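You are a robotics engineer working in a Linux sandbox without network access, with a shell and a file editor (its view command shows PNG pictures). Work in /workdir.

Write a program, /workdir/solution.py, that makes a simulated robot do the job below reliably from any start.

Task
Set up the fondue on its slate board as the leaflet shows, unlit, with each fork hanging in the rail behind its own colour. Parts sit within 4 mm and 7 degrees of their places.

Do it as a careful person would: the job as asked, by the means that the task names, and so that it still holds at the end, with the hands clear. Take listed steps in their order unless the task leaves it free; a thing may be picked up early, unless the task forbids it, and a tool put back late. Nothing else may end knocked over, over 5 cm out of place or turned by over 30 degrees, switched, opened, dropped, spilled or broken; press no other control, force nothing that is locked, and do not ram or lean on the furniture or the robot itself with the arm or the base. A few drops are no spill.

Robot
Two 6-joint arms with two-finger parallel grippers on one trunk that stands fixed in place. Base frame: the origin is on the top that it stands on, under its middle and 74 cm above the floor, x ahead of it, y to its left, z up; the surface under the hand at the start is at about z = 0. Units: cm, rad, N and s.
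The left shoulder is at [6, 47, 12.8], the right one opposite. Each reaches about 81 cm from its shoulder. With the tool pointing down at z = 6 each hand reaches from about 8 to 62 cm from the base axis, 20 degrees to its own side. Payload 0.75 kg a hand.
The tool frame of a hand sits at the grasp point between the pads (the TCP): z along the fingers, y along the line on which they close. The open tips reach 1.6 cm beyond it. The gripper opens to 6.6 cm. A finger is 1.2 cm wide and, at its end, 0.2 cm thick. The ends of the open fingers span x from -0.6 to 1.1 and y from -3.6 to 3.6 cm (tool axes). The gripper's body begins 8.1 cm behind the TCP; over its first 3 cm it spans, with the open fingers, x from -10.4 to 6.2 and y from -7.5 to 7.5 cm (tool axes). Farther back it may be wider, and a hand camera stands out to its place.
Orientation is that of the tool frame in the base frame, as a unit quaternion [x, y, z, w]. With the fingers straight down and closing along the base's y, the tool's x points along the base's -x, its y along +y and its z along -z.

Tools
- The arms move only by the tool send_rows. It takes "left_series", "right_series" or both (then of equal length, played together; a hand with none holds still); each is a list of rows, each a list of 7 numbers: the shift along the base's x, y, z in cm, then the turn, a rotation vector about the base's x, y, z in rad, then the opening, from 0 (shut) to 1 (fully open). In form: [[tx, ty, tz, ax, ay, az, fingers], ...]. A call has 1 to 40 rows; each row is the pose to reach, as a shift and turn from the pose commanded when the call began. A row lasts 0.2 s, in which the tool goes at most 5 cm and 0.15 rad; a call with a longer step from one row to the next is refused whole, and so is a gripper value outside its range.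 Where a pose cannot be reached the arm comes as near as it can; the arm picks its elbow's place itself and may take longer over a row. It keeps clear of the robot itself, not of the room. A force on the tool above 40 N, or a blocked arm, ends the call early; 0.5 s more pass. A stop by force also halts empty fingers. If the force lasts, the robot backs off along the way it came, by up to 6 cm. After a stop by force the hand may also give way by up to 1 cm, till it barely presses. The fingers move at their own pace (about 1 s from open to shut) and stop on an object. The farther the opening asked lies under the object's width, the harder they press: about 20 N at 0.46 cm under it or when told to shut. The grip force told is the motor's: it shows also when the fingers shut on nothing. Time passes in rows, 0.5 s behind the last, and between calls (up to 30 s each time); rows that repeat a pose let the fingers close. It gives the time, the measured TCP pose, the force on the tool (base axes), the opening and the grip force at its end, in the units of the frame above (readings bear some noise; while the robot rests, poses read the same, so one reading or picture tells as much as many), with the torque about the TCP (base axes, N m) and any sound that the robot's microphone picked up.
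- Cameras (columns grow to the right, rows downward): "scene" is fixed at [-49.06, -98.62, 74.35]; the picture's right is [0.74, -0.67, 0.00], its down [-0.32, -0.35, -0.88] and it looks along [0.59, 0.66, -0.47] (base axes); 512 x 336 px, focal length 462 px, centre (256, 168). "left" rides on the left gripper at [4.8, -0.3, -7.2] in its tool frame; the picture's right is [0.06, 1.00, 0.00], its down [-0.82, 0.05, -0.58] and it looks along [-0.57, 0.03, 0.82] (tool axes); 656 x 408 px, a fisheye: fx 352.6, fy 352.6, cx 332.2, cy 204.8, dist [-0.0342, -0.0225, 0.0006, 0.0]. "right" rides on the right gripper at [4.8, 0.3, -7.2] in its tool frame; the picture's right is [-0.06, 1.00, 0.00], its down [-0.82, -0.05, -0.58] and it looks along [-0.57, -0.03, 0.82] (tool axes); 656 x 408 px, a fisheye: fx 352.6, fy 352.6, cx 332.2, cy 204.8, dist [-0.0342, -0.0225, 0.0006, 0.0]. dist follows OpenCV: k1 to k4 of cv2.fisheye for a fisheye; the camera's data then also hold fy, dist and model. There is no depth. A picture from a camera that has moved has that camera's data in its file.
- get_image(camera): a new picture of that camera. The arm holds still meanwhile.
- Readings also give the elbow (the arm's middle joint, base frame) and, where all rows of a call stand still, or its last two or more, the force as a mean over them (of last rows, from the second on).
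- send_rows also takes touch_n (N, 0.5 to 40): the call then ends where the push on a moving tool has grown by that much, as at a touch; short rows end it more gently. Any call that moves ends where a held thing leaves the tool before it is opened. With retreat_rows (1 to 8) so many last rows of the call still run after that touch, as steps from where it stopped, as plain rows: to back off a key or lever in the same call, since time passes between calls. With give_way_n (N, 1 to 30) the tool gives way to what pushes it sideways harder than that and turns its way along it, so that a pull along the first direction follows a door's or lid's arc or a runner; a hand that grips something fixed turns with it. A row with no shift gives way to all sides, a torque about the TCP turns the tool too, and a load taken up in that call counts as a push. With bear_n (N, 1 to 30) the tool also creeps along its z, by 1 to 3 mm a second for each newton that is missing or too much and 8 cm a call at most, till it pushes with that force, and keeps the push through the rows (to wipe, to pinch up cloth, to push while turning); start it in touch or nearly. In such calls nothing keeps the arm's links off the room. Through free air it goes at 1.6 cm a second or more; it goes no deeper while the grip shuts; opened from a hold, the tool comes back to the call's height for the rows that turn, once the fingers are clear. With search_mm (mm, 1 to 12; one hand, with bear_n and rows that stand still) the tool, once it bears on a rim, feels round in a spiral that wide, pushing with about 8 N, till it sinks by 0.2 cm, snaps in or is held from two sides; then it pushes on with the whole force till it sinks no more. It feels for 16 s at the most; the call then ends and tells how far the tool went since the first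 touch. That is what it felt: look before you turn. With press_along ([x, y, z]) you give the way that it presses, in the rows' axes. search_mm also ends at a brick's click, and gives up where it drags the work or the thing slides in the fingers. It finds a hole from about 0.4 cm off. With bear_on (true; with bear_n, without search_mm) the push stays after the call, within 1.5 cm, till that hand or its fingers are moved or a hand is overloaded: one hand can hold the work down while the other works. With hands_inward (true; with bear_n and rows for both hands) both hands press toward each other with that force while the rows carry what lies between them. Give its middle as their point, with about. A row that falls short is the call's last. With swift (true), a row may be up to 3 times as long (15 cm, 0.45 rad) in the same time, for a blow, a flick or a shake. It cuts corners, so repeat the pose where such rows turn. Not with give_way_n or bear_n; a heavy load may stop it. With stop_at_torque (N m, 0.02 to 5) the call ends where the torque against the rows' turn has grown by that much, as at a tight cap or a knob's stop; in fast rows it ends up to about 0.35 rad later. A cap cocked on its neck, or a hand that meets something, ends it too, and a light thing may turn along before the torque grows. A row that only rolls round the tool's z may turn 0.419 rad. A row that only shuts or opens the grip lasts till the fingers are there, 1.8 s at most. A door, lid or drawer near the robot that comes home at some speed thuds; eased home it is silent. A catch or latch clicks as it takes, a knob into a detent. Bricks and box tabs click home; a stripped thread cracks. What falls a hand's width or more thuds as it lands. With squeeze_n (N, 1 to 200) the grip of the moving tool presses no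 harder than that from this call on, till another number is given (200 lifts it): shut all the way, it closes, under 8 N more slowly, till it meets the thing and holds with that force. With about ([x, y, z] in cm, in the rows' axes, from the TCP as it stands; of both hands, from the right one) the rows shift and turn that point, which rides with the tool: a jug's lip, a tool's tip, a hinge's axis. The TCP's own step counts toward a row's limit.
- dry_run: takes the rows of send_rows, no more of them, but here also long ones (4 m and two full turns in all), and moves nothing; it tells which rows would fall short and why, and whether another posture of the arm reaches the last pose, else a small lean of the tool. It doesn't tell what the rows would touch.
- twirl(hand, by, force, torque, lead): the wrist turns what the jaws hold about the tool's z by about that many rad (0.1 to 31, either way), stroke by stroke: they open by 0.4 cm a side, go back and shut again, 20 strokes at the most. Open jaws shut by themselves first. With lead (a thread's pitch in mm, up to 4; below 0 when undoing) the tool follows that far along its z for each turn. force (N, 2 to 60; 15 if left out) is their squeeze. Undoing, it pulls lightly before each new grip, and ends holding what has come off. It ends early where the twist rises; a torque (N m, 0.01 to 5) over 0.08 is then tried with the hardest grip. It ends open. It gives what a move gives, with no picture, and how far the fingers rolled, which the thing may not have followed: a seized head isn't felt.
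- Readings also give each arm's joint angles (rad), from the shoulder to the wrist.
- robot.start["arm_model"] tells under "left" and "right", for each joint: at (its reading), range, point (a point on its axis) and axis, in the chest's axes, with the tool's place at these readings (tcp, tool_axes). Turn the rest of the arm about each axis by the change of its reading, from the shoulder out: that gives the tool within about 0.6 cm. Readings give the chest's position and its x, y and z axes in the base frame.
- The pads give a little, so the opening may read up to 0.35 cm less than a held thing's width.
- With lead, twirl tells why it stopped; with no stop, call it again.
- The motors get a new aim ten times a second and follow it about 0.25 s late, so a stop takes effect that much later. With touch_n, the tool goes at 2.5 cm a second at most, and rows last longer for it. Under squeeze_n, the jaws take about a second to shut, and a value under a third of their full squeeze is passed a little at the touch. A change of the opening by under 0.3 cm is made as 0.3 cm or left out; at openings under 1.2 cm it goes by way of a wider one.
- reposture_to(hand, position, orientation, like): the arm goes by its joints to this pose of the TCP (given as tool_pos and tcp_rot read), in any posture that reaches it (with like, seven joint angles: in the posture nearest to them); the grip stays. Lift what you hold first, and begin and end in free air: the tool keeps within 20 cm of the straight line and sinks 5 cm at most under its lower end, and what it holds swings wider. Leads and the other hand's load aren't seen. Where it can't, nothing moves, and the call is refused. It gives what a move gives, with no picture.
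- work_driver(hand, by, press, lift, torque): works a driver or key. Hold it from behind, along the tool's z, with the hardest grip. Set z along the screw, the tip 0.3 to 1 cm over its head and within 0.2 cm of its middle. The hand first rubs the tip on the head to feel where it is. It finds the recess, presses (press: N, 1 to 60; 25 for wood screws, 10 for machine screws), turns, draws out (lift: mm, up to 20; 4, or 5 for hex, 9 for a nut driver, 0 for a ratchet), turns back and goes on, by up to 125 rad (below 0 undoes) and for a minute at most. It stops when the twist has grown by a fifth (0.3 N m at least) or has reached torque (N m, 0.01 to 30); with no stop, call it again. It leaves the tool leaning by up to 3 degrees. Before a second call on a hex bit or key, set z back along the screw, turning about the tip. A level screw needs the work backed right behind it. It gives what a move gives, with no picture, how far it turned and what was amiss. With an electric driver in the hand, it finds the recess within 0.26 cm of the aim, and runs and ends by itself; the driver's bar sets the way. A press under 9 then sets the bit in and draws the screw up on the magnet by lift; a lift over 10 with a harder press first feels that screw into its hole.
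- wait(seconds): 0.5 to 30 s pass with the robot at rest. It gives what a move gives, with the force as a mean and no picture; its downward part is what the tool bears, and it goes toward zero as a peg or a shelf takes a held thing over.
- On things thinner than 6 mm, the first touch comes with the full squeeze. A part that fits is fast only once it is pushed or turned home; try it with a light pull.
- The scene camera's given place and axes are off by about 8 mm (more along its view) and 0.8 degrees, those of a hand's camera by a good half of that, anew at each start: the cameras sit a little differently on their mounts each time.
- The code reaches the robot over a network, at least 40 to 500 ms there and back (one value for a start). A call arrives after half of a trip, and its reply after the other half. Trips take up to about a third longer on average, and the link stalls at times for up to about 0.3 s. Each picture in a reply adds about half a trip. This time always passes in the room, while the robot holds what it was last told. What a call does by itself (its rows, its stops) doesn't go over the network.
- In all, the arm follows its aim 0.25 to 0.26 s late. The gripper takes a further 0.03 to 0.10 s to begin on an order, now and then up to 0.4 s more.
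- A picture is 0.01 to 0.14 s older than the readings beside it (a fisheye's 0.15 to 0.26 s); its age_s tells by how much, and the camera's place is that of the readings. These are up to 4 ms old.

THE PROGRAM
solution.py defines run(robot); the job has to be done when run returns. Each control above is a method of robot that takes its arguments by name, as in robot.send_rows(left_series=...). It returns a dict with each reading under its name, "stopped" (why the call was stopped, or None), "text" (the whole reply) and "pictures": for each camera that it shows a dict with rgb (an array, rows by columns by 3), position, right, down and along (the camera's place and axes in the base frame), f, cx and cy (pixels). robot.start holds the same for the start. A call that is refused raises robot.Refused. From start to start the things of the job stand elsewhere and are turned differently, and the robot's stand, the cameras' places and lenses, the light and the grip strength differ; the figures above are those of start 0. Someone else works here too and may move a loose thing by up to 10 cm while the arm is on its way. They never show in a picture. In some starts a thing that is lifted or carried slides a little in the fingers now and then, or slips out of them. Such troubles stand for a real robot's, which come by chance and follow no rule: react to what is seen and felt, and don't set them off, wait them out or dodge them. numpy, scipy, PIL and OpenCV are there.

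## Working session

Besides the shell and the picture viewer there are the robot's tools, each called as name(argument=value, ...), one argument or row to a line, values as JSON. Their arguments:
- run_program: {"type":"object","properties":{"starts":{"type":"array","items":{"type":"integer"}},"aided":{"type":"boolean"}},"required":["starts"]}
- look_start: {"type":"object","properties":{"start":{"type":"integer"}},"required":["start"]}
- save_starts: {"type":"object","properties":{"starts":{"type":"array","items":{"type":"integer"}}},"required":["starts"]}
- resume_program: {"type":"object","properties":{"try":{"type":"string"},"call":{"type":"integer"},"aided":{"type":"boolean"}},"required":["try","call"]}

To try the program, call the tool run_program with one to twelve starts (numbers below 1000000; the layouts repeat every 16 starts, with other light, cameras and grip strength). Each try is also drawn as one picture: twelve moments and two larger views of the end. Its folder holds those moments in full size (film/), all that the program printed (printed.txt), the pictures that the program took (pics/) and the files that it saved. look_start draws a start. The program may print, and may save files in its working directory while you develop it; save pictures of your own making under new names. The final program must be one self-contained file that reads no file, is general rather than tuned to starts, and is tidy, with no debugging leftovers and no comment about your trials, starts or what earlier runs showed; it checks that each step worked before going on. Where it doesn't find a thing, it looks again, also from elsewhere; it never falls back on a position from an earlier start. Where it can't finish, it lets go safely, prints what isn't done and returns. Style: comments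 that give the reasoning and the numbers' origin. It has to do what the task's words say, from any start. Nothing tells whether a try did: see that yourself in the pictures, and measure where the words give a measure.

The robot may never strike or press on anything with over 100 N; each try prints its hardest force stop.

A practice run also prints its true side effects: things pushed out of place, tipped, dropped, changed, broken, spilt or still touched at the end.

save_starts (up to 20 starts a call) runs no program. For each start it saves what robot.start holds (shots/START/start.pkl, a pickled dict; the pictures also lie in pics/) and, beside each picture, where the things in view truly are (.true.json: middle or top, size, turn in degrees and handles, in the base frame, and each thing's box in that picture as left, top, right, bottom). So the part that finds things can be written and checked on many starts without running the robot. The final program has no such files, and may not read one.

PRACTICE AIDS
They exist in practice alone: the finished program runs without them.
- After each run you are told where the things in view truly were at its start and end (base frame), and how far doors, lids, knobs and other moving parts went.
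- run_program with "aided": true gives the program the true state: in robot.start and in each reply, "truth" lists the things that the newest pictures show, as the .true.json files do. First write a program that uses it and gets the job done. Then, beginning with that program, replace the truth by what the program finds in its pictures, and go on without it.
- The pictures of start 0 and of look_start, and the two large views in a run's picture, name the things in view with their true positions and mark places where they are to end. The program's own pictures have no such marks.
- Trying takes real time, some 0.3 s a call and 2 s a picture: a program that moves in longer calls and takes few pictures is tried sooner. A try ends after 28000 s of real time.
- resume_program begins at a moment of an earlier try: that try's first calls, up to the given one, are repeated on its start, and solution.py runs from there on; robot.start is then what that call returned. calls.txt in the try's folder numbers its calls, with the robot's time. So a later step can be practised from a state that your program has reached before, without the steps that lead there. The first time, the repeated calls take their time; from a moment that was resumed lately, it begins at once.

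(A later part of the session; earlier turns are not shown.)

```bash
cd /workdir && wc -l src/* && cat src/10_geometry.py src/20_vision.py
```

```text
  226 src/10_geometry.py
  241 src/20_vision.py
  165 src/30_shapes.py
  173 src/35_things.py
  181 src/40_arm.py
  114 src/50_bench.py
   84 src/60_calibration.py
  164 src/65_eyes.py
   85 src/70_planning.py
 1433 total
"""Set up the fondue on its slate board, in the order that the leaflet shows.

The leaflet's steps: the six forks into the rail, the burner holder into the ring, the fuel tin
into the holder, the flame regulator onto the tin (handle to the front), the stand into the three
sockets, the pot onto the stand (lugs along the rail), the splash guard onto the pot.

The seats leave about 1 mm of play, while the arms' readings are off by degrees. So the program
first calibrates both arms on the board, then finds every part by fitting its outline to pictures,
measures it once more in the hand, and steers it home in small steps against the joints' friction.

Units are cm and rad. A pose is a 4 x 4 matrix. "World" is the base frame with the table at z = 0.
"""
import collections
import copy
import itertools

import cv2
import numpy as np
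from scipy.optimize import least_squares
from scipy.spatial.transform import Rotation

PI = np.pi
UP = np.array([0.0, 0.0, 1.0])


class Trouble(Exception):
    """A step did not work; the caller looks again and tries anew."""


# ---------------------------------------------------------------------------------------------
# Poses
# ---------------------------------------------------------------------------------------------

def unit(v):
    v = np.asarray(v, float)
    return v / (np.linalg.norm(v, axis=-1, keepdims=True) + 1e-12)


def dot(a, b):
    return np.einsum("...i,...i", a, b)


def wrap(angle, period=2 * PI):
    return (angle + period / 2) % period - period / 2


def shift(x=0.0, y=0.0, z=0.0):
    """A pure translation; arrays give a stack of poses."""
    pose = np.zeros(np.broadcast(x, y, z).shape + (4, 4)) + np.eye(4)
    pose[..., 0, 3], pose[..., 1, 3], pose[..., 2, 3] = x, y, z
    return pose


def turn(axis, angle):
    """A turn about the axis "x", "y" or "z"; an array of angles gives a stack of poses."""
    i, j = {"x": (1, 2), "y": (2, 0), "z": (0, 1)}[axis]
    pose = np.zeros(np.shape(angle) + (4, 4)) + np.eye(4)
    pose[..., i, i] = pose[..., j, j] = np.cos(angle)
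    pose[..., j, i] = np.sin(angle)
    pose[..., i, j] = -np.sin(angle)
    return pose


def to_pose(step):
    """The pose of a rotation vector and a shift (six numbers, or a stack of them)."""
    step = np.array(step, float)
    pose = shift(step[..., 3], step[..., 4], step[..., 5])
    pose[..., :3, :3] = Rotation.from_rotvec(step[..., :3]).as_matrix()
    return pose


def to_step(pose):
    return np.concatenate([Rotation.from_matrix(pose[..., :3, :3]).as_rotvec(), pose[..., :3, 3]], -1)


def inv(pose):
    return np.linalg.inv(pose)


def apply(pose, points):
    """Points (n x 3) carried by a pose, or by each of a stack of poses."""
    return np.asarray(points, float) @ np.swapaxes(pose[..., :3, :3], -1, -2) + pose[..., None, :3, 3]


def point(pose, p):
    return pose[..., :3, :3] @ np.asarray(p, float) + pose[..., :3, 3]


def heading(pose):
    return np.arctan2(pose[..., 1, 0], pose[..., 0, 0])


def lean(pose):
    return np.arccos(np.clip(pose[..., 2, 2], -1, 1))


def upright(pose):
    return shift(*pose[:3, 3]) @ turn("z", heading(pose))


def swivelled(pose, angle):
    """A pose turned about the vertical through its origin."""
    return shift(*pose[:3, 3]) @ turn("z", angle) @ shift(*-pose[:3, 3]) @ pose


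def grid(*axes):
    return np.stack(np.meshgrid(*axes, indexing="ij"), -1).reshape(-1, len(axes))


def span(half, step):
    """Evenly spaced values from -half to half that include 0."""
    n = int(half / step + 0.5)
    return np.arange(-n, n + 1) * step


def aimed(azimuth, tilt):
    """A tool that points down, leaning by tilt toward azimuth; it closes across that direction
    and has its camera on the rear (lower) side."""
    return turn("z", azimuth) @ turn("y", PI - np.asarray(tilt))


# ---------------------------------------------------------------------------------------------
# Kinematics. The lengths are those between the joint axes of robot.start["arm_model"].
# ---------------------------------------------------------------------------------------------

UPPER_ARM, FOREARM, HAND = 30.585, 30.0, 19.97
ELBOW_CRANK = 0.196  # the elbow sits this far ahead of the shoulder's reading

# The model's ranges less a reserve for fine corrections. The elbow is also kept 0.25 rad from
# straight and the wrist 0.2 rad, where small steps of the tool would ask for large ones of a joint.
JOINT_LOW = np.array([-2.9, -1.7, ELBOW_CRANK + 0.25, -2.9, 0.2, -2.9])
JOINT_HIGH = np.array([2.9, 1.16, 3.0, 2.9, 2.1, 2.9])


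class Chain:
    """One arm's joints. The left arm mirrors the right in the sense of its three rolling joints."""

    def __init__(self, shoulder, sense, zero):
        self.shoulder, self.sense, self.zero = shoulder, sense, zero

    def frames(self, q):
        """Poses at the elbow, the wrist and the TCP, for one set of readings or a stack."""
        q = np.moveaxis(q + self.zero, -1, 0)
        elbow = (shift(*self.shoulder) @ turn("z", self.sense * q[0]) @ turn("y", q[1] + ELBOW_CRANK)
                 @ shift(z=UPPER_ARM))
        wrist = elbow @ turn("y", q[2] - ELBOW_CRANK) @ shift(z=FOREARM)
        tool = (wrist @ turn("z", self.sense * q[3]) @ turn("y", q[4]) @ turn("z", self.sense * q[5])
                @ shift(z=HAND))
        return elbow, wrist, tool

    def tool(self, q):
        return self.frames(q)[2]

    def joints(self, pose):
        """The readings that give a pose, elbow up; out of reach the elbow comes out straight."""
        x, y, z = np.moveaxis(point(pose, (0, 0, -HAND)) - self.shoulder, -1, 0)
        pan = np.arctan2(y, x)
        cos = np.clip((x * x + y * y + z * z - UPPER_ARM ** 2 - FOREARM ** 2) / (2 * UPPER_ARM * FOREARM), -1, 1)
        bend = np.arccos(cos)
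        lift = np.arctan2(np.hypot(x, y), z) - np.arctan2(FOREARM * np.sin(bend), UPPER_ARM + FOREARM * cos)
        m = turn("y", -lift - bend) @ turn("z", -pan) @ pose
        q = [self.sense * pan, lift - ELBOW_CRANK, bend + ELBOW_CRANK,
             self.sense * np.arctan2(m[..., 1, 2], m[..., 0, 2]), lean(m),
             self.sense * np.arctan2(m[..., 2, 1], -m[..., 2, 0])]
        return np.stack(q, -1) - self.zero


def joint_room(q):
    """How far the tightest joint is from its limit; below 0 the posture is out of bounds."""
    return np.minimum(q - JOINT_LOW, JOINT_HIGH - q).min(-1)


def effort(a, b):
    """About how far the hand moves between two postures: each joint's turn times its usual lever."""
    return np.linalg.norm((a - b) * (50, 50, 40, 20, 20, 12), axis=-1)


# ---------------------------------------------------------------------------------------------
# Solids, for keeping clear. Moving things are sets of balls: rows of x, y, z, radius.
# ---------------------------------------------------------------------------------------------

class Solid:
    """A box between two corners, or (with inner and outer radius) a tube about the z axis."""

    def __init__(self, low, high, radii=None, pose=np.eye(4)):
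        self.low, self.high, self.radii, self.pose = np.array(low, float), np.array(high, float), radii, pose

    def at(self, pose):
        return Solid(self.low, self.high, self.radii, pose @ self.pose)

    def distance(self, points):
        p = (points - self.pose[:3, 3]) @ self.pose[:3, :3]
        out = np.maximum(self.low - p, p - self.high)
        if self.radii:
            r = np.hypot(p[..., 0], p[..., 1])
            out = np.stack([np.maximum(self.radii[0] - r, r - self.radii[1]), out[..., 2]], -1)
        return np.linalg.norm(np.maximum(out, 0), axis=-1) + np.minimum(out.max(-1), 0)


def tube(outer, bottom, top, inner=-99.0, x=0.0, y=0.0):
    return Solid((0, 0, bottom), (0, 0, top), (inner, outer), shift(x, y))


def carry(pose, balls):
    centres = apply(pose, balls[:, :3])
    return np.concatenate([centres, np.broadcast_to(balls[:, 3:], centres.shape[:-1] + (1,))], -1)


def ring_of_balls(radius, z, size, count=12):
    a = np.arange(count) * 2 * PI / count
    return np.c_[radius * np.cos(a), radius * np.sin(a), np.full(count, z), np.full(count, size)]


def gap(balls, solids):
    """The least distance between a set of balls (or each set of a stack) and the solids."""
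    least = np.full(balls.shape[:-2], 99.0)
    for solid in solids:
        least = np.minimum(least, (solid.distance(balls[..., :3]) - balls[..., 3]).min(-1))
    return least


def gap_between(balls, others):
    apart = np.linalg.norm(balls[..., :, None, :3] - others[..., None, :, :3], axis=-1)
    return (apart - balls[..., :, None, 3] - others[..., None, :, 3]).min((-1, -2))


# ---------------------------------------------------------------------------------------------
# Pictures, and fitting outlines to them
#
# An outline is an array with one row per sample: its place (3), its direction (3), the contrast
# expected across it (3) and a weight. Seen from the eye, the thing lies to the left of the
# direction. A contrast is a difference of log colours, inside less outside, so exposure and
# colour cast drop out; all zeros stand for "any edge", as on steel, which mirrors the room.
# ---------------------------------------------------------------------------------------------

BLACK_LEVEL = 12.0  # added before taking logs, so that grain in the dark does not count as edges
LENS_RIM = 350      # px from the centre; beyond it the fisheye's corners are black
WORK_AREA = ((-4, 82), (-72, 72))  # x and y of the table as far as the arms reach
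CELL = 0.25                        # of the pictures that are laid flat on it


class View:
    """A hand camera's picture, with the pose that it was taken from."""

    def __init__(self, picture, arm):
        self.rgb, self.fields = picture["rgb"].astype(np.float32), {}
        self.focal = np.array([picture["f"], picture["fy"]])
        self.centre = np.array([picture["cx"], picture["cy"]])
        self.dist = picture["dist"]
        self.arm, self.q, self.opening = arm, arm.q, arm.opening
        self.other_arm = np.vstack([arm.other.balls(arm.other.q, loaded=False), arm.other.upper_balls(arm.other.q)])
        self.place(arm.camera(self.q))

    def place(self, pose):
        """Set the camera's pose, and note for each pixel how far it sees before a hand is in the way."""
        self.pose, self.eye = pose, pose[:3, 3]
        self.free = np.zeros(self.rgb.shape[:2], np.float32)
        cv2.circle(self.free, tuple(int(c) for c in self.centre), LENS_RIM, 999.0, -1)
        balls = carry(inv(pose), self.other_arm)
        ranges = np.linalg.norm(balls[:, :3], axis=1)
        for i in np.argsort(-ranges):
            if balls[i, 2] > 0:
                u, v = self.lens(balls[i, :3])
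                cv2.circle(self.free, (int(u), int(v)), int(self.focal[0] * balls[i, 3] / ranges[i]), ranges[i], -1)
        for side in (1, -1):
            corners = apply(inv(self.arm.mount), (FINGER_HULL + (0, self.opening / 2, 0)) * (1, side, 1))
            between = np.linspace(corners[:, None], corners[None], 5).reshape(-1, 3)
            hull = cv2.convexHull(self.lens(between).astype(np.int32))
            cv2.fillPoly(self.free, [hull], 0.0)
            cv2.polylines(self.free, [hull], True, 0.0, 9)

    def of_tool(self, rgb):
        """The same camera in the tool's frame, with its own fingers in sight."""
        view = copy.copy(self)
        view.rgb, view.fields = rgb, {}
        view.place(self.arm.mount)
        view.free[:] = 999.0
        return view

    def bulge(self, angle):
        a = angle * angle
        return 1 + a * (self.dist[0] + a * (self.dist[1] + a * (self.dist[2] + a * self.dist[3])))

    def lens(self, p):
        """Pixels of points in the camera's frame (OpenCV's fisheye model)."""
        r = np.hypot(p[..., 0], p[..., 1]) + 1e-12
        angle = np.minimum(np.arctan2(r, p[..., 2]), 1.5)
        return self.centre + self.focal * p[..., :2] * (angle * self.bulge(angle) / r)[..., None]

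    def pixels(self, points):
        return self.lens((points - self.eye) @ self.pose[:3, :3])

    def sees(self, points, pixels=None, border=3):
        pixels = self.pixels(points) if pixels is None else pixels
        limit = np.array(self.free.shape[::-1]) - 1 - border
        u, v = np.moveaxis(np.clip(pixels, 0, limit).astype(int), -1, 0)
        inside = ((pixels > border) & (pixels < limit)).all(-1)
        return inside & (self.free[v, u] > np.linalg.norm(points - self.eye, axis=-1))

    def colours(self, points):
        """Log colours at a two-dimensional array of points, and which of them are in sight."""
        pixels = self.pixels(points).astype(np.float32)
        rgb = cv2.remap(self.rgb, pixels[..., 0], pixels[..., 1], cv2.INTER_LINEAR, borderMode=cv2.BORDER_REPLICATE)
        return np.log(rgb + BLACK_LEVEL), self.sees(points, pixels)

    def slopes(self, blur):
        if blur not in self.fields:
            self.fields[blur] = slopes(np.log(self.rgb + BLACK_LEVEL), blur)
        return self.fields[blur]

    def trace(self, outline, pose):
        """An outline's pixels, outward normals and visibility, at a pose or a stack of poses."""
        points = apply(pose, outline[:, :3])
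        pixels = self.pixels(points)
        along = unit(self.pixels(apply(pose, outline[:, :3] + 0.01 * outline[:, 3:6])) - pixels)
        return pixels, along[..., ::-1] * (-1, 1), self.sees(points, pixels)

    def edges_near(self, pixels, normals, contrast, reach):
        """The four best edges along each normal: their offsets (px) and strengths (0 to 1)."""
        steps = span(reach + 2, 0.5)
        profile = 0
        for aside in (-0.8, 0.0, 0.8):
            at = pixels[:, None] + normals[:, None] * steps[:, None] + aside * normals[:, None, ::-1] * (1, -1)
            at = at.astype(np.float32)
            profile = profile + cv2.remap(self.rgb, at[..., 0], at[..., 1], cv2.INTER_LINEAR,
                                          borderMode=cv2.BORDER_REPLICATE) / 3
        profile = cv2.GaussianBlur(profile, (5, 1), 0.9)
        # Dividing by the local level works like a log, but does not pull the edge to its dark side.
        drop = (profile[:, :-4] - profile[:, 4:]) / (cv2.blur(profile, (21, 1))[:, 2:-2] + BLACK_LEVEL)
        reply = edge_reply(drop, contrast[:, None])
        a, b, c = reply[:, :-2], reply[:, 1:-1], reply[:, 2:]
        peaks = np.where((b > a) & (b >= c), b, 0)
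        offsets = steps[3:-3] + 0.5 * np.clip((a - c) / (2 * (a - 2 * b + c) - 1e-9), -0.5, 0.5)
        best = np.argsort(-peaks, 1)[:, :4]
        peaks = np.take_along_axis(peaks, best, 1)
        return np.take_along_axis(offsets, best, 1), peaks ** 2 / (peaks ** 2 + 1)


def edge_reply(drop, contrast):
    """How well a drop of log colour matches the expected contrast; 1 is a faint but sure edge."""
    size = np.linalg.norm(contrast, axis=-1).astype(drop.dtype)
    tint_only = (size > 0) & (abs(contrast.sum(-1)) < 1e-6)  # then brightness, which the background sets, counts little
    drop = drop - (tint_only * dot(drop, np.full(3, 0.28, drop.dtype)))[..., None]
    whole = np.sqrt(dot(drop, drop)) + 1e-6
    matching = np.maximum(dot(drop, unit(contrast).astype(drop.dtype)), 0) ** 2 / whole
    return np.where(size > 0, matching / np.clip(0.3 * size, 0.05, 0.35), whole / 0.25)


def slopes(log_colours, blur):
    """Both gradients of a picture, scaled so that a sharp step gives its own height."""
    soft = cv2.GaussianBlur(log_colours, (0, 0), blur)
    return np.stack([cv2.Sobel(soft, -1, 1, 0), cv2.Sobel(soft, -1, 0, 1)], -2) * np.float32(2.5 * blur / 8)


def scores(shape, poses, views, blur=2.0):
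    """How well the outline lies on the pictures' edges (0 to 1), for each of a stack of poses.
    The poses must be so much alike that the same edges face the eye."""
    score = np.zeros(len(poses))
    for view in views:
        outline = shape(point(inv(poses[len(poses) // 2]), view.eye))
        outline = outline[::1 + len(outline) // 130]
        field = view.slopes(blur)
        for i in range(0, len(poses), 1000):
            pixels, normals, seen = view.trace(outline, poses[i:i + 1000])
            u, v = np.moveaxis((pixels * seen[..., None] + 0.5).astype(int), -1, 0)
            reply = edge_reply(-(field[v, u] * normals[..., None]).sum(-2), outline[:, 6:9])
            score[i:i + 1000] += np.where(seen, np.tanh(reply / 2), 0.25) @ outline[:, 9] / (outline[:, 9].sum() + 1)
    return score / len(views)


def best_of(shape, poses, views, blur=2.0):
    return poses[np.argmax(scores(shape, poses, views, blur))]


def flat_slopes(views, level):
    """The pictures laid flat at one height and blended, as gradients over the work area.
    Near and steep views count most; edges at other heights do not line up, and fade."""
    xs, ys = (np.arange(*limits, CELL) for limits in WORK_AREA)
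    field, total = np.zeros((len(xs), len(ys), 2, 3), np.float32), np.zeros((len(xs), len(ys)), np.float32)
    for view in views:
        height = view.eye[2] - level
        rows, columns = (np.flatnonzero(abs(axis - c) < 1.6 * height) for axis, c in zip((xs, ys), view.eye))
        if min(len(rows), len(columns)) > 8:
            points = grid(xs[rows], ys[columns], [level]).reshape(len(rows), len(columns), 3)
            colours, seen = view.colours(points)
            weight = cv2.erode(seen.astype(np.uint8), np.ones((5, 5))) * (30 * height / ((points - view.eye) ** 2).sum(-1)) ** 3
            field[np.ix_(rows, columns)] += slopes(colours, 1.0) * weight[..., None, None]
            total[np.ix_(rows, columns)] += weight
    window = np.ix_(total.any(1), total.any(0))
    return xs[total.any(1)], ys[total.any(0)], (field / (total + 1e-12)[..., None, None])[window], total[window] > 0


def spot(shape, lying, level, headings, flat, count=3):
    """Likely poses of a shape anywhere on the table, given how it lies (its pose at the origin).
    Its edges at that level are slid over the flat picture in every heading."""
    xs, ys, field, seen = flat
    if not seen.any():
        return []
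    outline = shape(point(inv(lying), (0.01, 0.01, 500)))
    places, along = apply(lying, outline[:, :3]), outline[:, 3:6] @ lying[:3, :3].T
    chosen = np.flatnonzero((abs(places[:, 2] - level) < 0.65) & (abs(along[:, 2]) < 0.5) & outline[:, 6:9].any(1))
    chosen = chosen[::1 + len(chosen) // 80]
    pad, replies = int(np.hypot(*places[chosen, :2].T).max() / CELL) + 2, {}
    energy = (field ** 2).sum((-1, -2)) + np.float32(1e-6)
    best, best_heading = np.zeros(seen.shape, np.float32), np.zeros(seen.shape)
    for angle in headings:
        total = np.zeros_like(best)
        for i, (u, v, _) in zip(chosen, np.rint(apply(turn("z", angle), places[chosen]) / CELL).astype(int) + pad):
            way = int(np.rint((angle + np.arctan2(along[i, 1], along[i, 0])) * 8 / PI)) % 16 * PI / 8
            key = (way, *outline[i, 6:9])
            if key not in replies:
                drop = field[..., 0, :] * np.float32(np.cos(way)) - field[..., 1, :] * np.float32(np.sin(way))
                reply = np.tanh(edge_reply(drop, outline[i, 6:9]) / 2) * dot(drop, drop) / energy  # if it runs this way
                replies[key] = np.pad(np.where(seen, reply, 0.1).astype(np.float32), pad)
            total += replies[key][u:u + len(xs), v:v + len(ys)]
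        best_heading[total > best] = angle
        best = np.maximum(best, total)
    peaks = np.argwhere((best == cv2.dilate(best, np.ones((13, 13)))) & (best > 0.15 * len(chosen)))
    peaks = sorted(map(tuple, peaks), key=lambda p: -best[p])[:count]
    return [shift(xs[i], ys[j]) @ turn("z", best_heading[i, j]) @ lying for i, j in peaks]


class Fit:
    """Fits a shape's pose to pictures, starting from a guess.

    The doubt gives the guess's standard deviations: three turns and three shifts, in the world's
    or the given axes. Every sample weighs the edges near it by their distance, ever more strictly, so
    hidden stretches and stray edges drop out. Results: pose, count (samples in sight), match
    (the share of them that lie on an edge) and information (inverse covariance from the pictures).
    """

    STAGES = ((8, 4.0, 2.0), (5, 2.0, 1.0), (3, 1.0, 0.7))  # reach, first and last tolerance (px)

    def __init__(self, shape, guess, views, doubt, start=None, axes=np.eye(4), stages=STAGES):
        self.pose = guess if start is None else start
        self.count, self.match, self.information = 0, 0.0, np.zeros((6, 6))
        scaled = np.kron(np.eye(2), axes[:3, :3].T @ guess[:3, :3]) / np.array(doubt)[:, None]
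        prior = scaled.T @ scaled
        for reach, first, last in stages:
            rows = [r for r in (self.measure(shape, view, reach) for view in views) if r]
            if not rows:
                self.count, self.match = 0, 0.0
                return
            slope, offsets, strength, weight = (np.concatenate(column) for column in zip(*rows))
            so_far, step = to_step(inv(guess) @ self.pose), np.zeros(6)
            for tolerance in np.geomspace(first, last, 8):
                share = strength * np.exp(-0.5 * ((offsets - (slope @ step)[:, None]) / tolerance) ** 2)
                share /= share.sum(1, keepdims=True) + 0.15
                # Neighbouring samples err alike, so about four of them count as one.
                trust = weight / (4 * tolerance ** 2)
                self.information = (slope.T * share.sum(1) * trust) @ slope
                step = np.linalg.solve(self.information + prior,
                                       slope.T @ ((share * offsets).sum(1) * trust) - prior @ so_far)
            self.pose = self.pose @ to_pose(step)
            self.count, self.match = len(share), np.average(share.sum(1) > 0.4, weights=weight)

    def measure(self, shape, view, reach):
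        outline = shape(point(inv(self.pose), view.eye))
        pixels, normals, seen = view.trace(outline, self.pose)
        if seen.sum() < 4:
            return None
        outline, pixels, normals = outline[seen], pixels[seen], normals[seen]
        nudged = view.pixels(apply(self.pose @ to_pose(np.eye(6) * 1e-5), outline[:, :3]))
        slope = ((nudged - pixels) * normals).sum(-1).T / 1e-5
        return (slope, *view.edges_near(pixels, normals, outline[:, 6:9], reach), outline[:, 9])
```

```bash
cd /workdir && cat src/30_shapes.py src/35_things.py
```

```text
# ---------------------------------------------------------------------------------------------
# The shapes. Sizes and colours are measured from calibrated close-up pictures of the set.
# A shape is a function that gives the outline seen from an eye (a point in the thing's frame).
# ---------------------------------------------------------------------------------------------

PAINT = {name: np.log(np.array(rgb) + BLACK_LEVEL) for name, rgb in dict(
    table=(112, 134, 124), slate=(72, 78, 98), black=(12, 13, 17), wood=(215, 185, 140),
    steel=(175, 178, 185), gel=(135, 210, 255), red=(205, 60, 65), yellow=(230, 205, 70),
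    green=(65, 160, 85), blue=(55, 105, 210), white=(235, 238, 245), purple=(140, 70, 200)).items()}
ANY = np.zeros(3)
DARK = -np.ones(3)


def against(inside, outside):
    return PAINT[inside] - PAINT[outside]


def tint(log_colour):
    return log_colour - log_colour.mean(-1, keepdims=True)


def line(a, b, count, contrast, weight=1.0):
    a, b = np.array(a, float), np.array(b, float)
    places = a + (b - a) * (np.arange(count)[:, None] + 0.5) / count
    return np.hstack([places, np.tile([*unit(b - a), *contrast, weight], (count, 1))])


def arc(radius, z, count, contrast, x=0.0, y=0.0, start=0.0, end=2 * PI, weight=1.0):
    a = start + (end - start) * (np.arange(count) + 0.5) / count
    rows = np.tile([x, y, z, 0.0, 0.0, 0.0, *contrast, weight], (count, 1))
    rows[:, [0, 1, 3, 4]] += np.stack([radius * np.cos(a), radius * np.sin(a), -np.sin(a), np.cos(a)], 1)
    return rows


def grazing(eye, radius, x=0.0, y=0.0):
    """The two bearings at which sight lines graze an upright cylinder."""
    toward = np.arctan2(eye[1] - y, eye[0] - x)
    half = np.arccos(min(radius / (np.hypot(eye[0] - x, eye[1] - y) + 1e-9), 1.0))
    return toward - half, toward + half


def drum_ends(eye, radius, bottom, top, count, contrast, x=0.0, y=0.0):
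    """An upright cylinder's near foot and far top."""
    a, b = grazing(eye, radius, x, y)
    near = int(round(count * (b - a) / (2 * PI)))
    return np.vstack([arc(radius, bottom, near, contrast, x, y, a, b),
                      arc(radius, top, count - near, contrast, x, y, b, a + 2 * PI)])


def drum_sides(eye, radius, bottom, top, count, contrast, x=0.0, y=0.0):
    a, b = grazing(eye, radius, x, y)
    left, right = ((x + radius * np.cos(c), y + radius * np.sin(c)) for c in (a, b))
    return np.vstack([line((*right, bottom), (*right, top), count, contrast, b - a > 1),
                      line((*left, top), (*left, bottom), count, contrast, b - a > 1)])


def crossing(outline, eye, z, x=0.0, y=0.0):
    """How far from (x, y) each sample's sight line passes through the height z."""
    p = outline[:, :3]
    p = p + (eye - p) * ((z - p[:, 2]) / (eye[2] - p[:, 2] + 1e-9))[:, None]
    return np.hypot(p[:, 0] - x, p[:, 1] - y)


def bore(eye, radius, bottom, top, count, contrast, x=0.0, y=0.0):
    """The edge of what shows through a round opening."""
    upper, lower = (arc(radius, z, count, contrast, x, y) for z in (top, bottom))
    return np.vstack([upper[crossing(upper, eye, bottom, x, y) < radius],
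                      lower[crossing(lower, eye, top, x, y) < radius]])


def block(eye, low, high, contrast, spacing=0.35, rounding=0.1, weight=1.0):
    """A box's silhouette: the edges between a face that shows and one that does not."""
    middle, half = np.add(low, high) / 2, np.subtract(high, low) / 2 - rounding
    pieces = [np.zeros((0, 10))]
    faces = [(normal, (eye - middle) @ normal > abs(half @ normal)) for normal in np.vstack([np.eye(3), -np.eye(3)])]
    for (front, shows), (side, side_shows) in itertools.product(faces, faces):
        if shows and not side_shows and front @ side == 0:
            along, centre = np.cross(front, side), middle + (front + side) * half
            centre = centre + rounding * unit(np.cross(along, eye - centre))
            count = max(2, int(2 * abs(half @ along) / spacing))
            pieces.append(line(centre - along * half, centre + along * half, count, contrast, weight))
    return np.vstack(pieces)


def behind_box(outline, eye, low, high):
    p = outline[:, :3]
    a, b = ((np.array(corner) - p) / (eye - p + 1e-9) for corner in (low, high))
    return np.maximum(np.minimum(a, b).max(1), 0) < np.minimum(np.maximum(a, b).min(1), 1)


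def join(pieces):
    outline = np.vstack(pieces)
    return outline[outline[:, 9] > 0]


# One finger, in the tool's frame, with y counted from its gripping face.
FINGER_EDGE = np.array([(-1.13, 0.21, -2.03), (-0.14, 0.0, 1.56), (0.92, -0.02, 1.5), (1.53, 1.28, -1.47)])
FINGER_HULL = np.array([(0.92, 0, 1.5), (-0.14, 0, 1.56), (-2.1, 0.4, -5.5), (-2.2, 0.5, -8), (2.8, 1.3, -5),
                        (2.9, 1, -7), (2.3, 4.2, -4.7), (2.3, 4.2, -8), (-2, 4, -8)])


def fingers_shape(opening):
    pieces = []
    for side in (1, -1):
        corners = ((FINGER_EDGE + (0, opening / 2, 0)) * (1, side, 1))[::-side]
        pieces += [line(a, b, n, DARK) for a, b, n in zip(corners, corners[1:], (14, 6, 14))]
    return lambda eye: join(pieces)


# The board's frame: its middle on the table, x along the rail, y toward the rail.
SLATE_TOP = 1.4
BURNER_Y = -2.2
RAIL_FRONT, RAIL_BACK, RAIL_END, RAIL_UNDERSIDE, RAIL_TOP = 6.28, 9.73, 13.85, 11.37, 12.6
HOLE_Y = 8.4
COLOURS = ("red", "yellow", "green", "blue", "white", "purple")  # the rail's marks along x
HOLE_X = dict(zip(COLOURS, np.arange(-10.0, 11.0, 4.0)))
LEGS = [(5.2 * np.cos(a), 5.2 * np.sin(a)) for a in np.radians([90, 210, 330])]  # and their sockets


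def board_shape(eye):
    pieces = []
    corners = np.array([(-14.5, -10), (14.5, -10), (14.5, 10), (-14.5, 10)])
    for a, b in zip(corners, np.roll(corners, -1, 0)):
        out = unit((b - a)[::-1] * (1, -1))
        facing = (eye[:2] - a) @ out
        if facing < 0:  # the far edges are rounded off by 0.6 mm
            pieces.append(line((*a - 0.06 * out, SLATE_TOP), (*b - 0.06 * out, SLATE_TOP), 24, against("slate", "table")))
        elif facing > 0.25 * eye[2]:
            pieces.append(line((*a, SLATE_TOP), (*b, SLATE_TOP), 24, 0.5 * against("slate", "black")))
    iron = against("black", "slate")
    pieces += [drum_ends(eye, 3.42, SLATE_TOP, 1.87, 32, iron, y=BURNER_Y),
               bore(eye, 2.99, SLATE_TOP, 1.87, 32, -iron, y=BURNER_Y)]
    pieces += [drum_ends(eye, 0.82, SLATE_TOP, 2.49, 12, iron, x, y + BURNER_Y) for x, y in LEGS]
    pieces += [drum_sides(eye, 0.44, 2.0, 11.0, 10, iron, x, 8.0) for x in (-12.8, 12.8)]
    below = join(pieces)
    return join([below[~behind_box(below, eye, (-14.2, 6.0, 11.2), (14.2, 10.0, 12.8))], rail_shape(eye)])


def rail_shape(eye):
    front, back, end, top = RAIL_FRONT, RAIL_BACK, RAIL_END, RAIL_TOP
    toward = unit(eye - (0, front, top))
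    from_above, from_front = toward[2] > 0.15, toward[1] < -0.2
    wood = against("wood", "table")
    pieces = [line((end, back, top), (-end, back, top), 24, wood, from_above and eye[1] < back),
              line((end, front, top), (end, back, top), 4, wood, from_above and eye[0] < end),
              line((-end, back, top), (-end, front, top), 4, wood, from_above and eye[0] > -end)]
    for colour, x in HOLE_X.items():
        mark, a, b, rear = against(colour, "wood"), x + 1.09, x - 1.09, front + 1.215
        pieces += [arc(0.39, top, 8, against("black", "wood"), x, HOLE_Y, weight=from_above),
                   line((a, front, top), (a, rear, top), 3, mark, from_above),
                   line((a, rear, top), (b, rear, top), 4, mark, from_above),
                   line((b, rear, top), (b, front, top), 3, mark, from_above),
                   line((a, front, RAIL_UNDERSIDE), (a, front, top), 2, mark, from_front),
                   line((b, front, top), (b, front, RAIL_UNDERSIDE), 2, mark, from_front)]
    z = RAIL_UNDERSIDE if eye[1] < front else top
    pieces += [line((x - 0.8, front, z), (x + 0.8, front, z), 3, (0.5, 0.1, -0.25)) for x in span(12, 4)]
    return join(pieces)


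BOARD_SOLIDS = [Solid((-14.5, -10, 0), (14.5, 10, SLATE_TOP)),
                Solid((-RAIL_END, RAIL_FRONT, RAIL_UNDERSIDE), (RAIL_END, RAIL_BACK, RAIL_TOP)),
                tube(0.45, 0, 12, x=-12.8, y=8.0), tube(0.45, 0, 12, x=12.8, y=8.0),
                *(tube(0.8, 0, 2.5, x=x, y=y + BURNER_Y) for x, y in LEGS)]


# The parts. A part's frame has its origin in the middle of its foot, and z up its axis.

def holder_shape(eye):
    """A steel cup. From afar its thin rim blurs, and only its grey on the table's green tells it."""
    rim = ANY if eye[2] < 100 else tint(against("steel", "table"))
    return join([arc(2.95, 2.19, 64, rim), arc(2.66, 2.07, 48, ANY), drum_sides(eye, 2.95, 0.3, 2.0, 5, ANY)])


def tin_shape(eye):
    blue = 0.6 * tint(PAINT["blue"])
    return join([arc(2.21, 3.2, 64, against("gel", "blue")), drum_ends(eye, 2.56, 0.1, 3.15, 40, blue),
                 drum_sides(eye, 2.58, 0.3, 3.0, 8, blue)])


def regulator_shape(eye):
    """A cap with a flame hole and twelve air holes; its handle points along x."""
    vents = [arc(0.18, 1.25, 4, DARK, 2.1 * np.cos(a), 2.1 * np.sin(a), weight=0.5) for a in np.arange(12) * PI / 6]
    return join([arc(2.95, 1.25, 48, ANY, start=0.2, end=2 * PI - 0.2), arc(1.22, 1.24, 28, DARK), *vents,
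                 line((3.1, -0.42, 1.25), (4.9, -0.42, 1.25), 4, ANY), line((4.9, 0.42, 1.25), (3.1, 0.42, 1.25), 4, ANY),
                 block(eye, (5.05, -0.62, 0.6), (8.25, 0.62, 1.7), tint(against("wood", "table")), 0.25, 0.2)])


def stand_shape(eye):
    legs = join([drum_sides(eye, 0.4, 0.3, 6.0, 14, DARK, x, y) for x, y in LEGS]
                + [arc(0.35, 0.05, 3, DARK, x, y, *grazing(eye, 0.4, x, y)) for x, y in LEGS])
    lower, upper = crossing(legs, eye, 6.25), crossing(legs, eye, 7.0)
    hidden = (np.maximum(lower, upper) > 4.1) & (np.minimum(lower, upper) < 6.0)
    return join([drum_ends(eye, 5.89, 6.25, 7.0, 72, DARK), bore(eye, 4.2, 6.25, 6.9, 56, -DARK), legs[~hidden]])


def pot_shape(eye):
    """Red outside and pale inside; its lugs point along x."""
    red = 0.6 * tint(PAINT["red"])
    lugs = join([block(eye, (a, -1.72, 5.2), (b, 1.72, 6.2), red, 0.25, 0.25) for a, b in ((5.9, 8.8), (-8.8, -5.9))])
    lugs = lugs[(abs(lugs[:, 0]) > 6.5) & (crossing(lugs, eye, 7.1) > 6.4)]
    return join([arc(6.09, 7.08, 80, against("white", "red")), drum_ends(eye, 6.32, 1.75, 7.08, 56, red),
                 drum_sides(eye, 6.35, 2.2, 5.0, 8, red), lugs])


def guard_shape(eye):
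    """A flat ring with a collar standing on its inner edge."""
    rim = arc(6.6, 1.0, 80, ANY)
    return join([rim[crossing(rim, eye, 2.2) > 4.0], arc(3.56, 2.2, 56, DARK)])


FORK_TIP, HANDLE_END = -10.0, 7.0  # a fork's origin is its handle's foot; its two tines spread along x


def fork_shape(colour):
    paint = (0.6, 0.7, 1.0) if colour == "white" else 0.5 * tint(PAINT[colour])

    def shape(eye):
        across = unit(np.cross(UP, eye))
        tines = 0.06 * across + (0.26 * np.sign(across[0]), 0, 0)
        return join([block(eye, (-0.6, -0.6, 0), (0.6, 0.6, HANDLE_END), paint, 0.25),
                     drum_sides(eye, 0.37, -0.95, -0.3, 2, ANY), drum_sides(eye, 0.15, -7.2, -1.7, 14, ANY),
                     line(tines - 9.7 * UP, tines - 8.0 * UP, 6, ANY), line(-tines - 8.0 * UP, -tines - 9.7 * UP, 6, ANY)])
    return shape


def rest_shape(eye):
    return block(eye, (-12.2, -6.2, 0), (12.2, 6.2, 0.6), tint(against("wood", "table")), 0.7)


LEAFLET_FACE = shift(z=0.5) @ turn("x", PI / 3)  # from the middle of its lower edge, leaning back along y


def leaflet_shape(eye):
    """The sheet's edges, and those of the dark plan view that is printed on it."""
    pieces = []
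    for corners, counts, contrast in (([(-21, 25), (-21, 0), (21, 0), (21, 25)], (16, 48, 16), (0.6, 0.45, 0.55)),
                                      ([(5.2, 7), (5.2, 1.4), (15, 1.4), (15, 7)], (8, 10, 8), DARK)):
        corners = apply(LEAFLET_FACE, np.c_[corners, np.zeros(4)])
        pieces += [line(a, b, n, contrast) for a, b, n in zip(corners, corners[1:], counts)]
    return join(pieces)


# ---------------------------------------------------------------------------------------------
# The things: how each is known, how it is gripped, and where it belongs
# ---------------------------------------------------------------------------------------------

PINCH = np.array([0.39, 0.0, 1.0])  # in the tool's frame: the middle of the fingertips' last square centimetre
TIP_HALF = 0.53                     # from there to the tips' end and sides
BEARINGS = np.arange(24) * PI / 12  # from which a hand may come at a part


class Thing:
    """Level is the height of its top edges, period the turn after which it looks the same (0 if
    it is round), and patches are a paint's name with points on its top that show this paint."""

    def __init__(self, name, shape, solids, level=0.0, period=2 * PI, patches=None, least_credit=0.5):
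        self.name, self.shape, self.solids = name, shape, solids
        self.level, self.period, self.patches, self.least_credit = level, period, patches, least_credit
        self.headings = np.arange(0, period, 0.08) if period else [0.0]
        self.lyings = [np.eye(4)]
        self.pose = None


class Part(Thing):
    """A thing to be put on the board. Its seat is its pose there, and depth how far it sinks into
    that seat. Grips are tool poses in its frame, each with a cost; width is what they close on."""

    keep_level = True
    nose = np.eye(4)  # the end that enters the seat first
    grip_step = 1     # the grips may be turned to every so many of the BEARINGS

    def __init__(self, name, shape, solids, balls, seat, depth, grips, width, opening, **looks):
        super().__init__(name, shape, solids, **looks)
        self.balls, self.seat, self.depth = np.vstack(balls), seat, depth
        (self.grips, self.grip_costs), self.width, self.opening = grips, width, opening
        self.lyings = [np.eye(4), shift(z=SLATE_TOP)]


def round_grips(radius, lowest):
    """Grips that close along a radius, on a wall or (radius 0) on the whole part, with the tips
    reaching down to a given height. The hand leans only as far as it must to reach."""
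    side, tilt = grid(np.unique([-radius, radius]), np.radians(np.arange(0, 55, 6))).T
    height = lowest + TIP_HALF * (np.cos(tilt) + np.sin(tilt))
    return shift(0, side, height) @ aimed(0.0, tilt) @ shift(*-PINCH), 2 * tilt ** 2


def fork_grips():
    """Grips on two faces of the square handle: best at right angles to it and low, near the fork's middle."""
    height, tilt = grid((2.6, 4.0, 5.6), np.radians(np.arange(0, 105, 10))).T
    return shift(z=height) @ aimed(0.0, tilt) @ shift(*-PINCH + 0.3 * UP), 0.7 * abs(tilt - PI / 2) + 0.15 * height


class Fork(Part):
    keep_level = False
    nose = shift(z=FORK_TIP)
    grip_step = len(BEARINGS) // 4

    def __init__(self, colour):
        super().__init__(colour + " fork", fork_shape(colour),
                         [Solid((-0.6, -0.6, 0), (0.6, 0.6, HANDLE_END)), tube(0.3, FORK_TIP, 0)],
                         [(0, 0, z, 0.7 if z > 0 else 0.4) for z in np.linspace(FORK_TIP + 0.4, HANDLE_END - 0.5, 12)],
                         shift(HOLE_X[colour], HOLE_Y, RAIL_TOP), -FORK_TIP, fork_grips(), 1.2, 3.0,
                         period=PI, patches=(colour, [(0, 0, z) for z in (1, 2, 3, 4, 5, 6)]), least_credit=0.62)
        self.headings = np.arange(0, 2 * PI, 0.08)
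        self.lyings = [shift(z=z) @ turn("x", PI / 2) for z in (1.8, 0.6)]  # on the rest or the slate, or on the table


def the_parts():
    """The parts in the leaflet's order."""
    def burner(z, angle=0.0):
        return shift(0, BURNER_Y, z) @ turn("z", angle)

    def spots(paint, radius, z):
        return paint, ring_of_balls(radius, z, 0)[:, :3]

    return [
        *map(Fork, COLOURS),
        Part("burner holder", holder_shape, [tube(2.95, 0, 2.2, 2.65)], [ring_of_balls(1.9, 1.1, 1.2, 8)],
             burner(SLATE_TOP), 0.5, round_grips(0, 0.7), 5.9, 6.6, level=2.15, period=0, patches=spots("steel", 1.8, 2.2), least_credit=0.72),
        Part("fuel tin", tin_shape, [tube(2.6, 0, 3.2)], [ring_of_balls(1.2, 1.6, 1.7, 6)],
             burner(1.7), 1.9, round_grips(0, 1.9), 5.15, 6.6, level=3.2, period=0, patches=spots("gel", 1.2, 3.2)),
        Part("flame regulator", regulator_shape, [tube(2.95, 0, 1.25), Solid((2.9, -0.62, 0.6), (8.25, 0.62, 1.7))],
             [ring_of_balls(2.3, 0.6, 0.75), [(x, 0, 1.1, 0.75) for x in (4, 5.8, 7.6)]],
             burner(3.9, -PI / 2), 1.0, round_grips(0, 0.25), 5.9, 6.6, level=1.25, patches=spots("steel", 1.6, 1.25)),
        Part("pot stand", stand_shape, [tube(5.9, 6.25, 7.0, 4.2), *(tube(0.4, 0, 6.3, x=x, y=y) for x, y in LEGS)],
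             [ring_of_balls(5.05, 6.6, 0.9, 16), [(x, y, z, 0.5) for x, y in LEGS for z in (0.5, 2.5, 4.5)]],
             burner(SLATE_TOP), 1.1, round_grips(5.05, 5.6), 1.7, 3.8, level=6.8, period=2 * PI / 3),
        Part("fondue pot", pot_shape, [tube(6.35, 1.5, 7.1, 6.08), tube(6.2, 1.3, 2), Solid((6.2, -1.72, 5.2), (8.8, 1.72, 6.2)),
                                       Solid((-8.8, -1.72, 5.2), (-6.2, 1.72, 6.2))],
             [ring_of_balls(5.2, 6.0, 1.3, 14), ring_of_balls(5.2, 2.8, 1.3, 14), ring_of_balls(3.2, 1.0, 1.0, 8),
              [(x, y, 5.7, 1.0) for x in (-8, 8) for y in (-1, 1)]],
             burner(7.0), 1.4, round_grips(6.22, 4.7), 0.27, 3.0, level=7.1, period=PI),
        Part("splash guard", guard_shape, [tube(6.6, 0.6, 1.0, 3.56), tube(3.9, 0.7, 2.2, 3.56)],
             [ring_of_balls(5.9, 0.7, 0.75, 20)],
             burner(13.4), 0.7, round_grips(3.73, 1.2), 0.33, 2.8, level=1.6, period=0, patches=spots("steel", 5.4, 1.0), least_credit=0.65),
    ]
```

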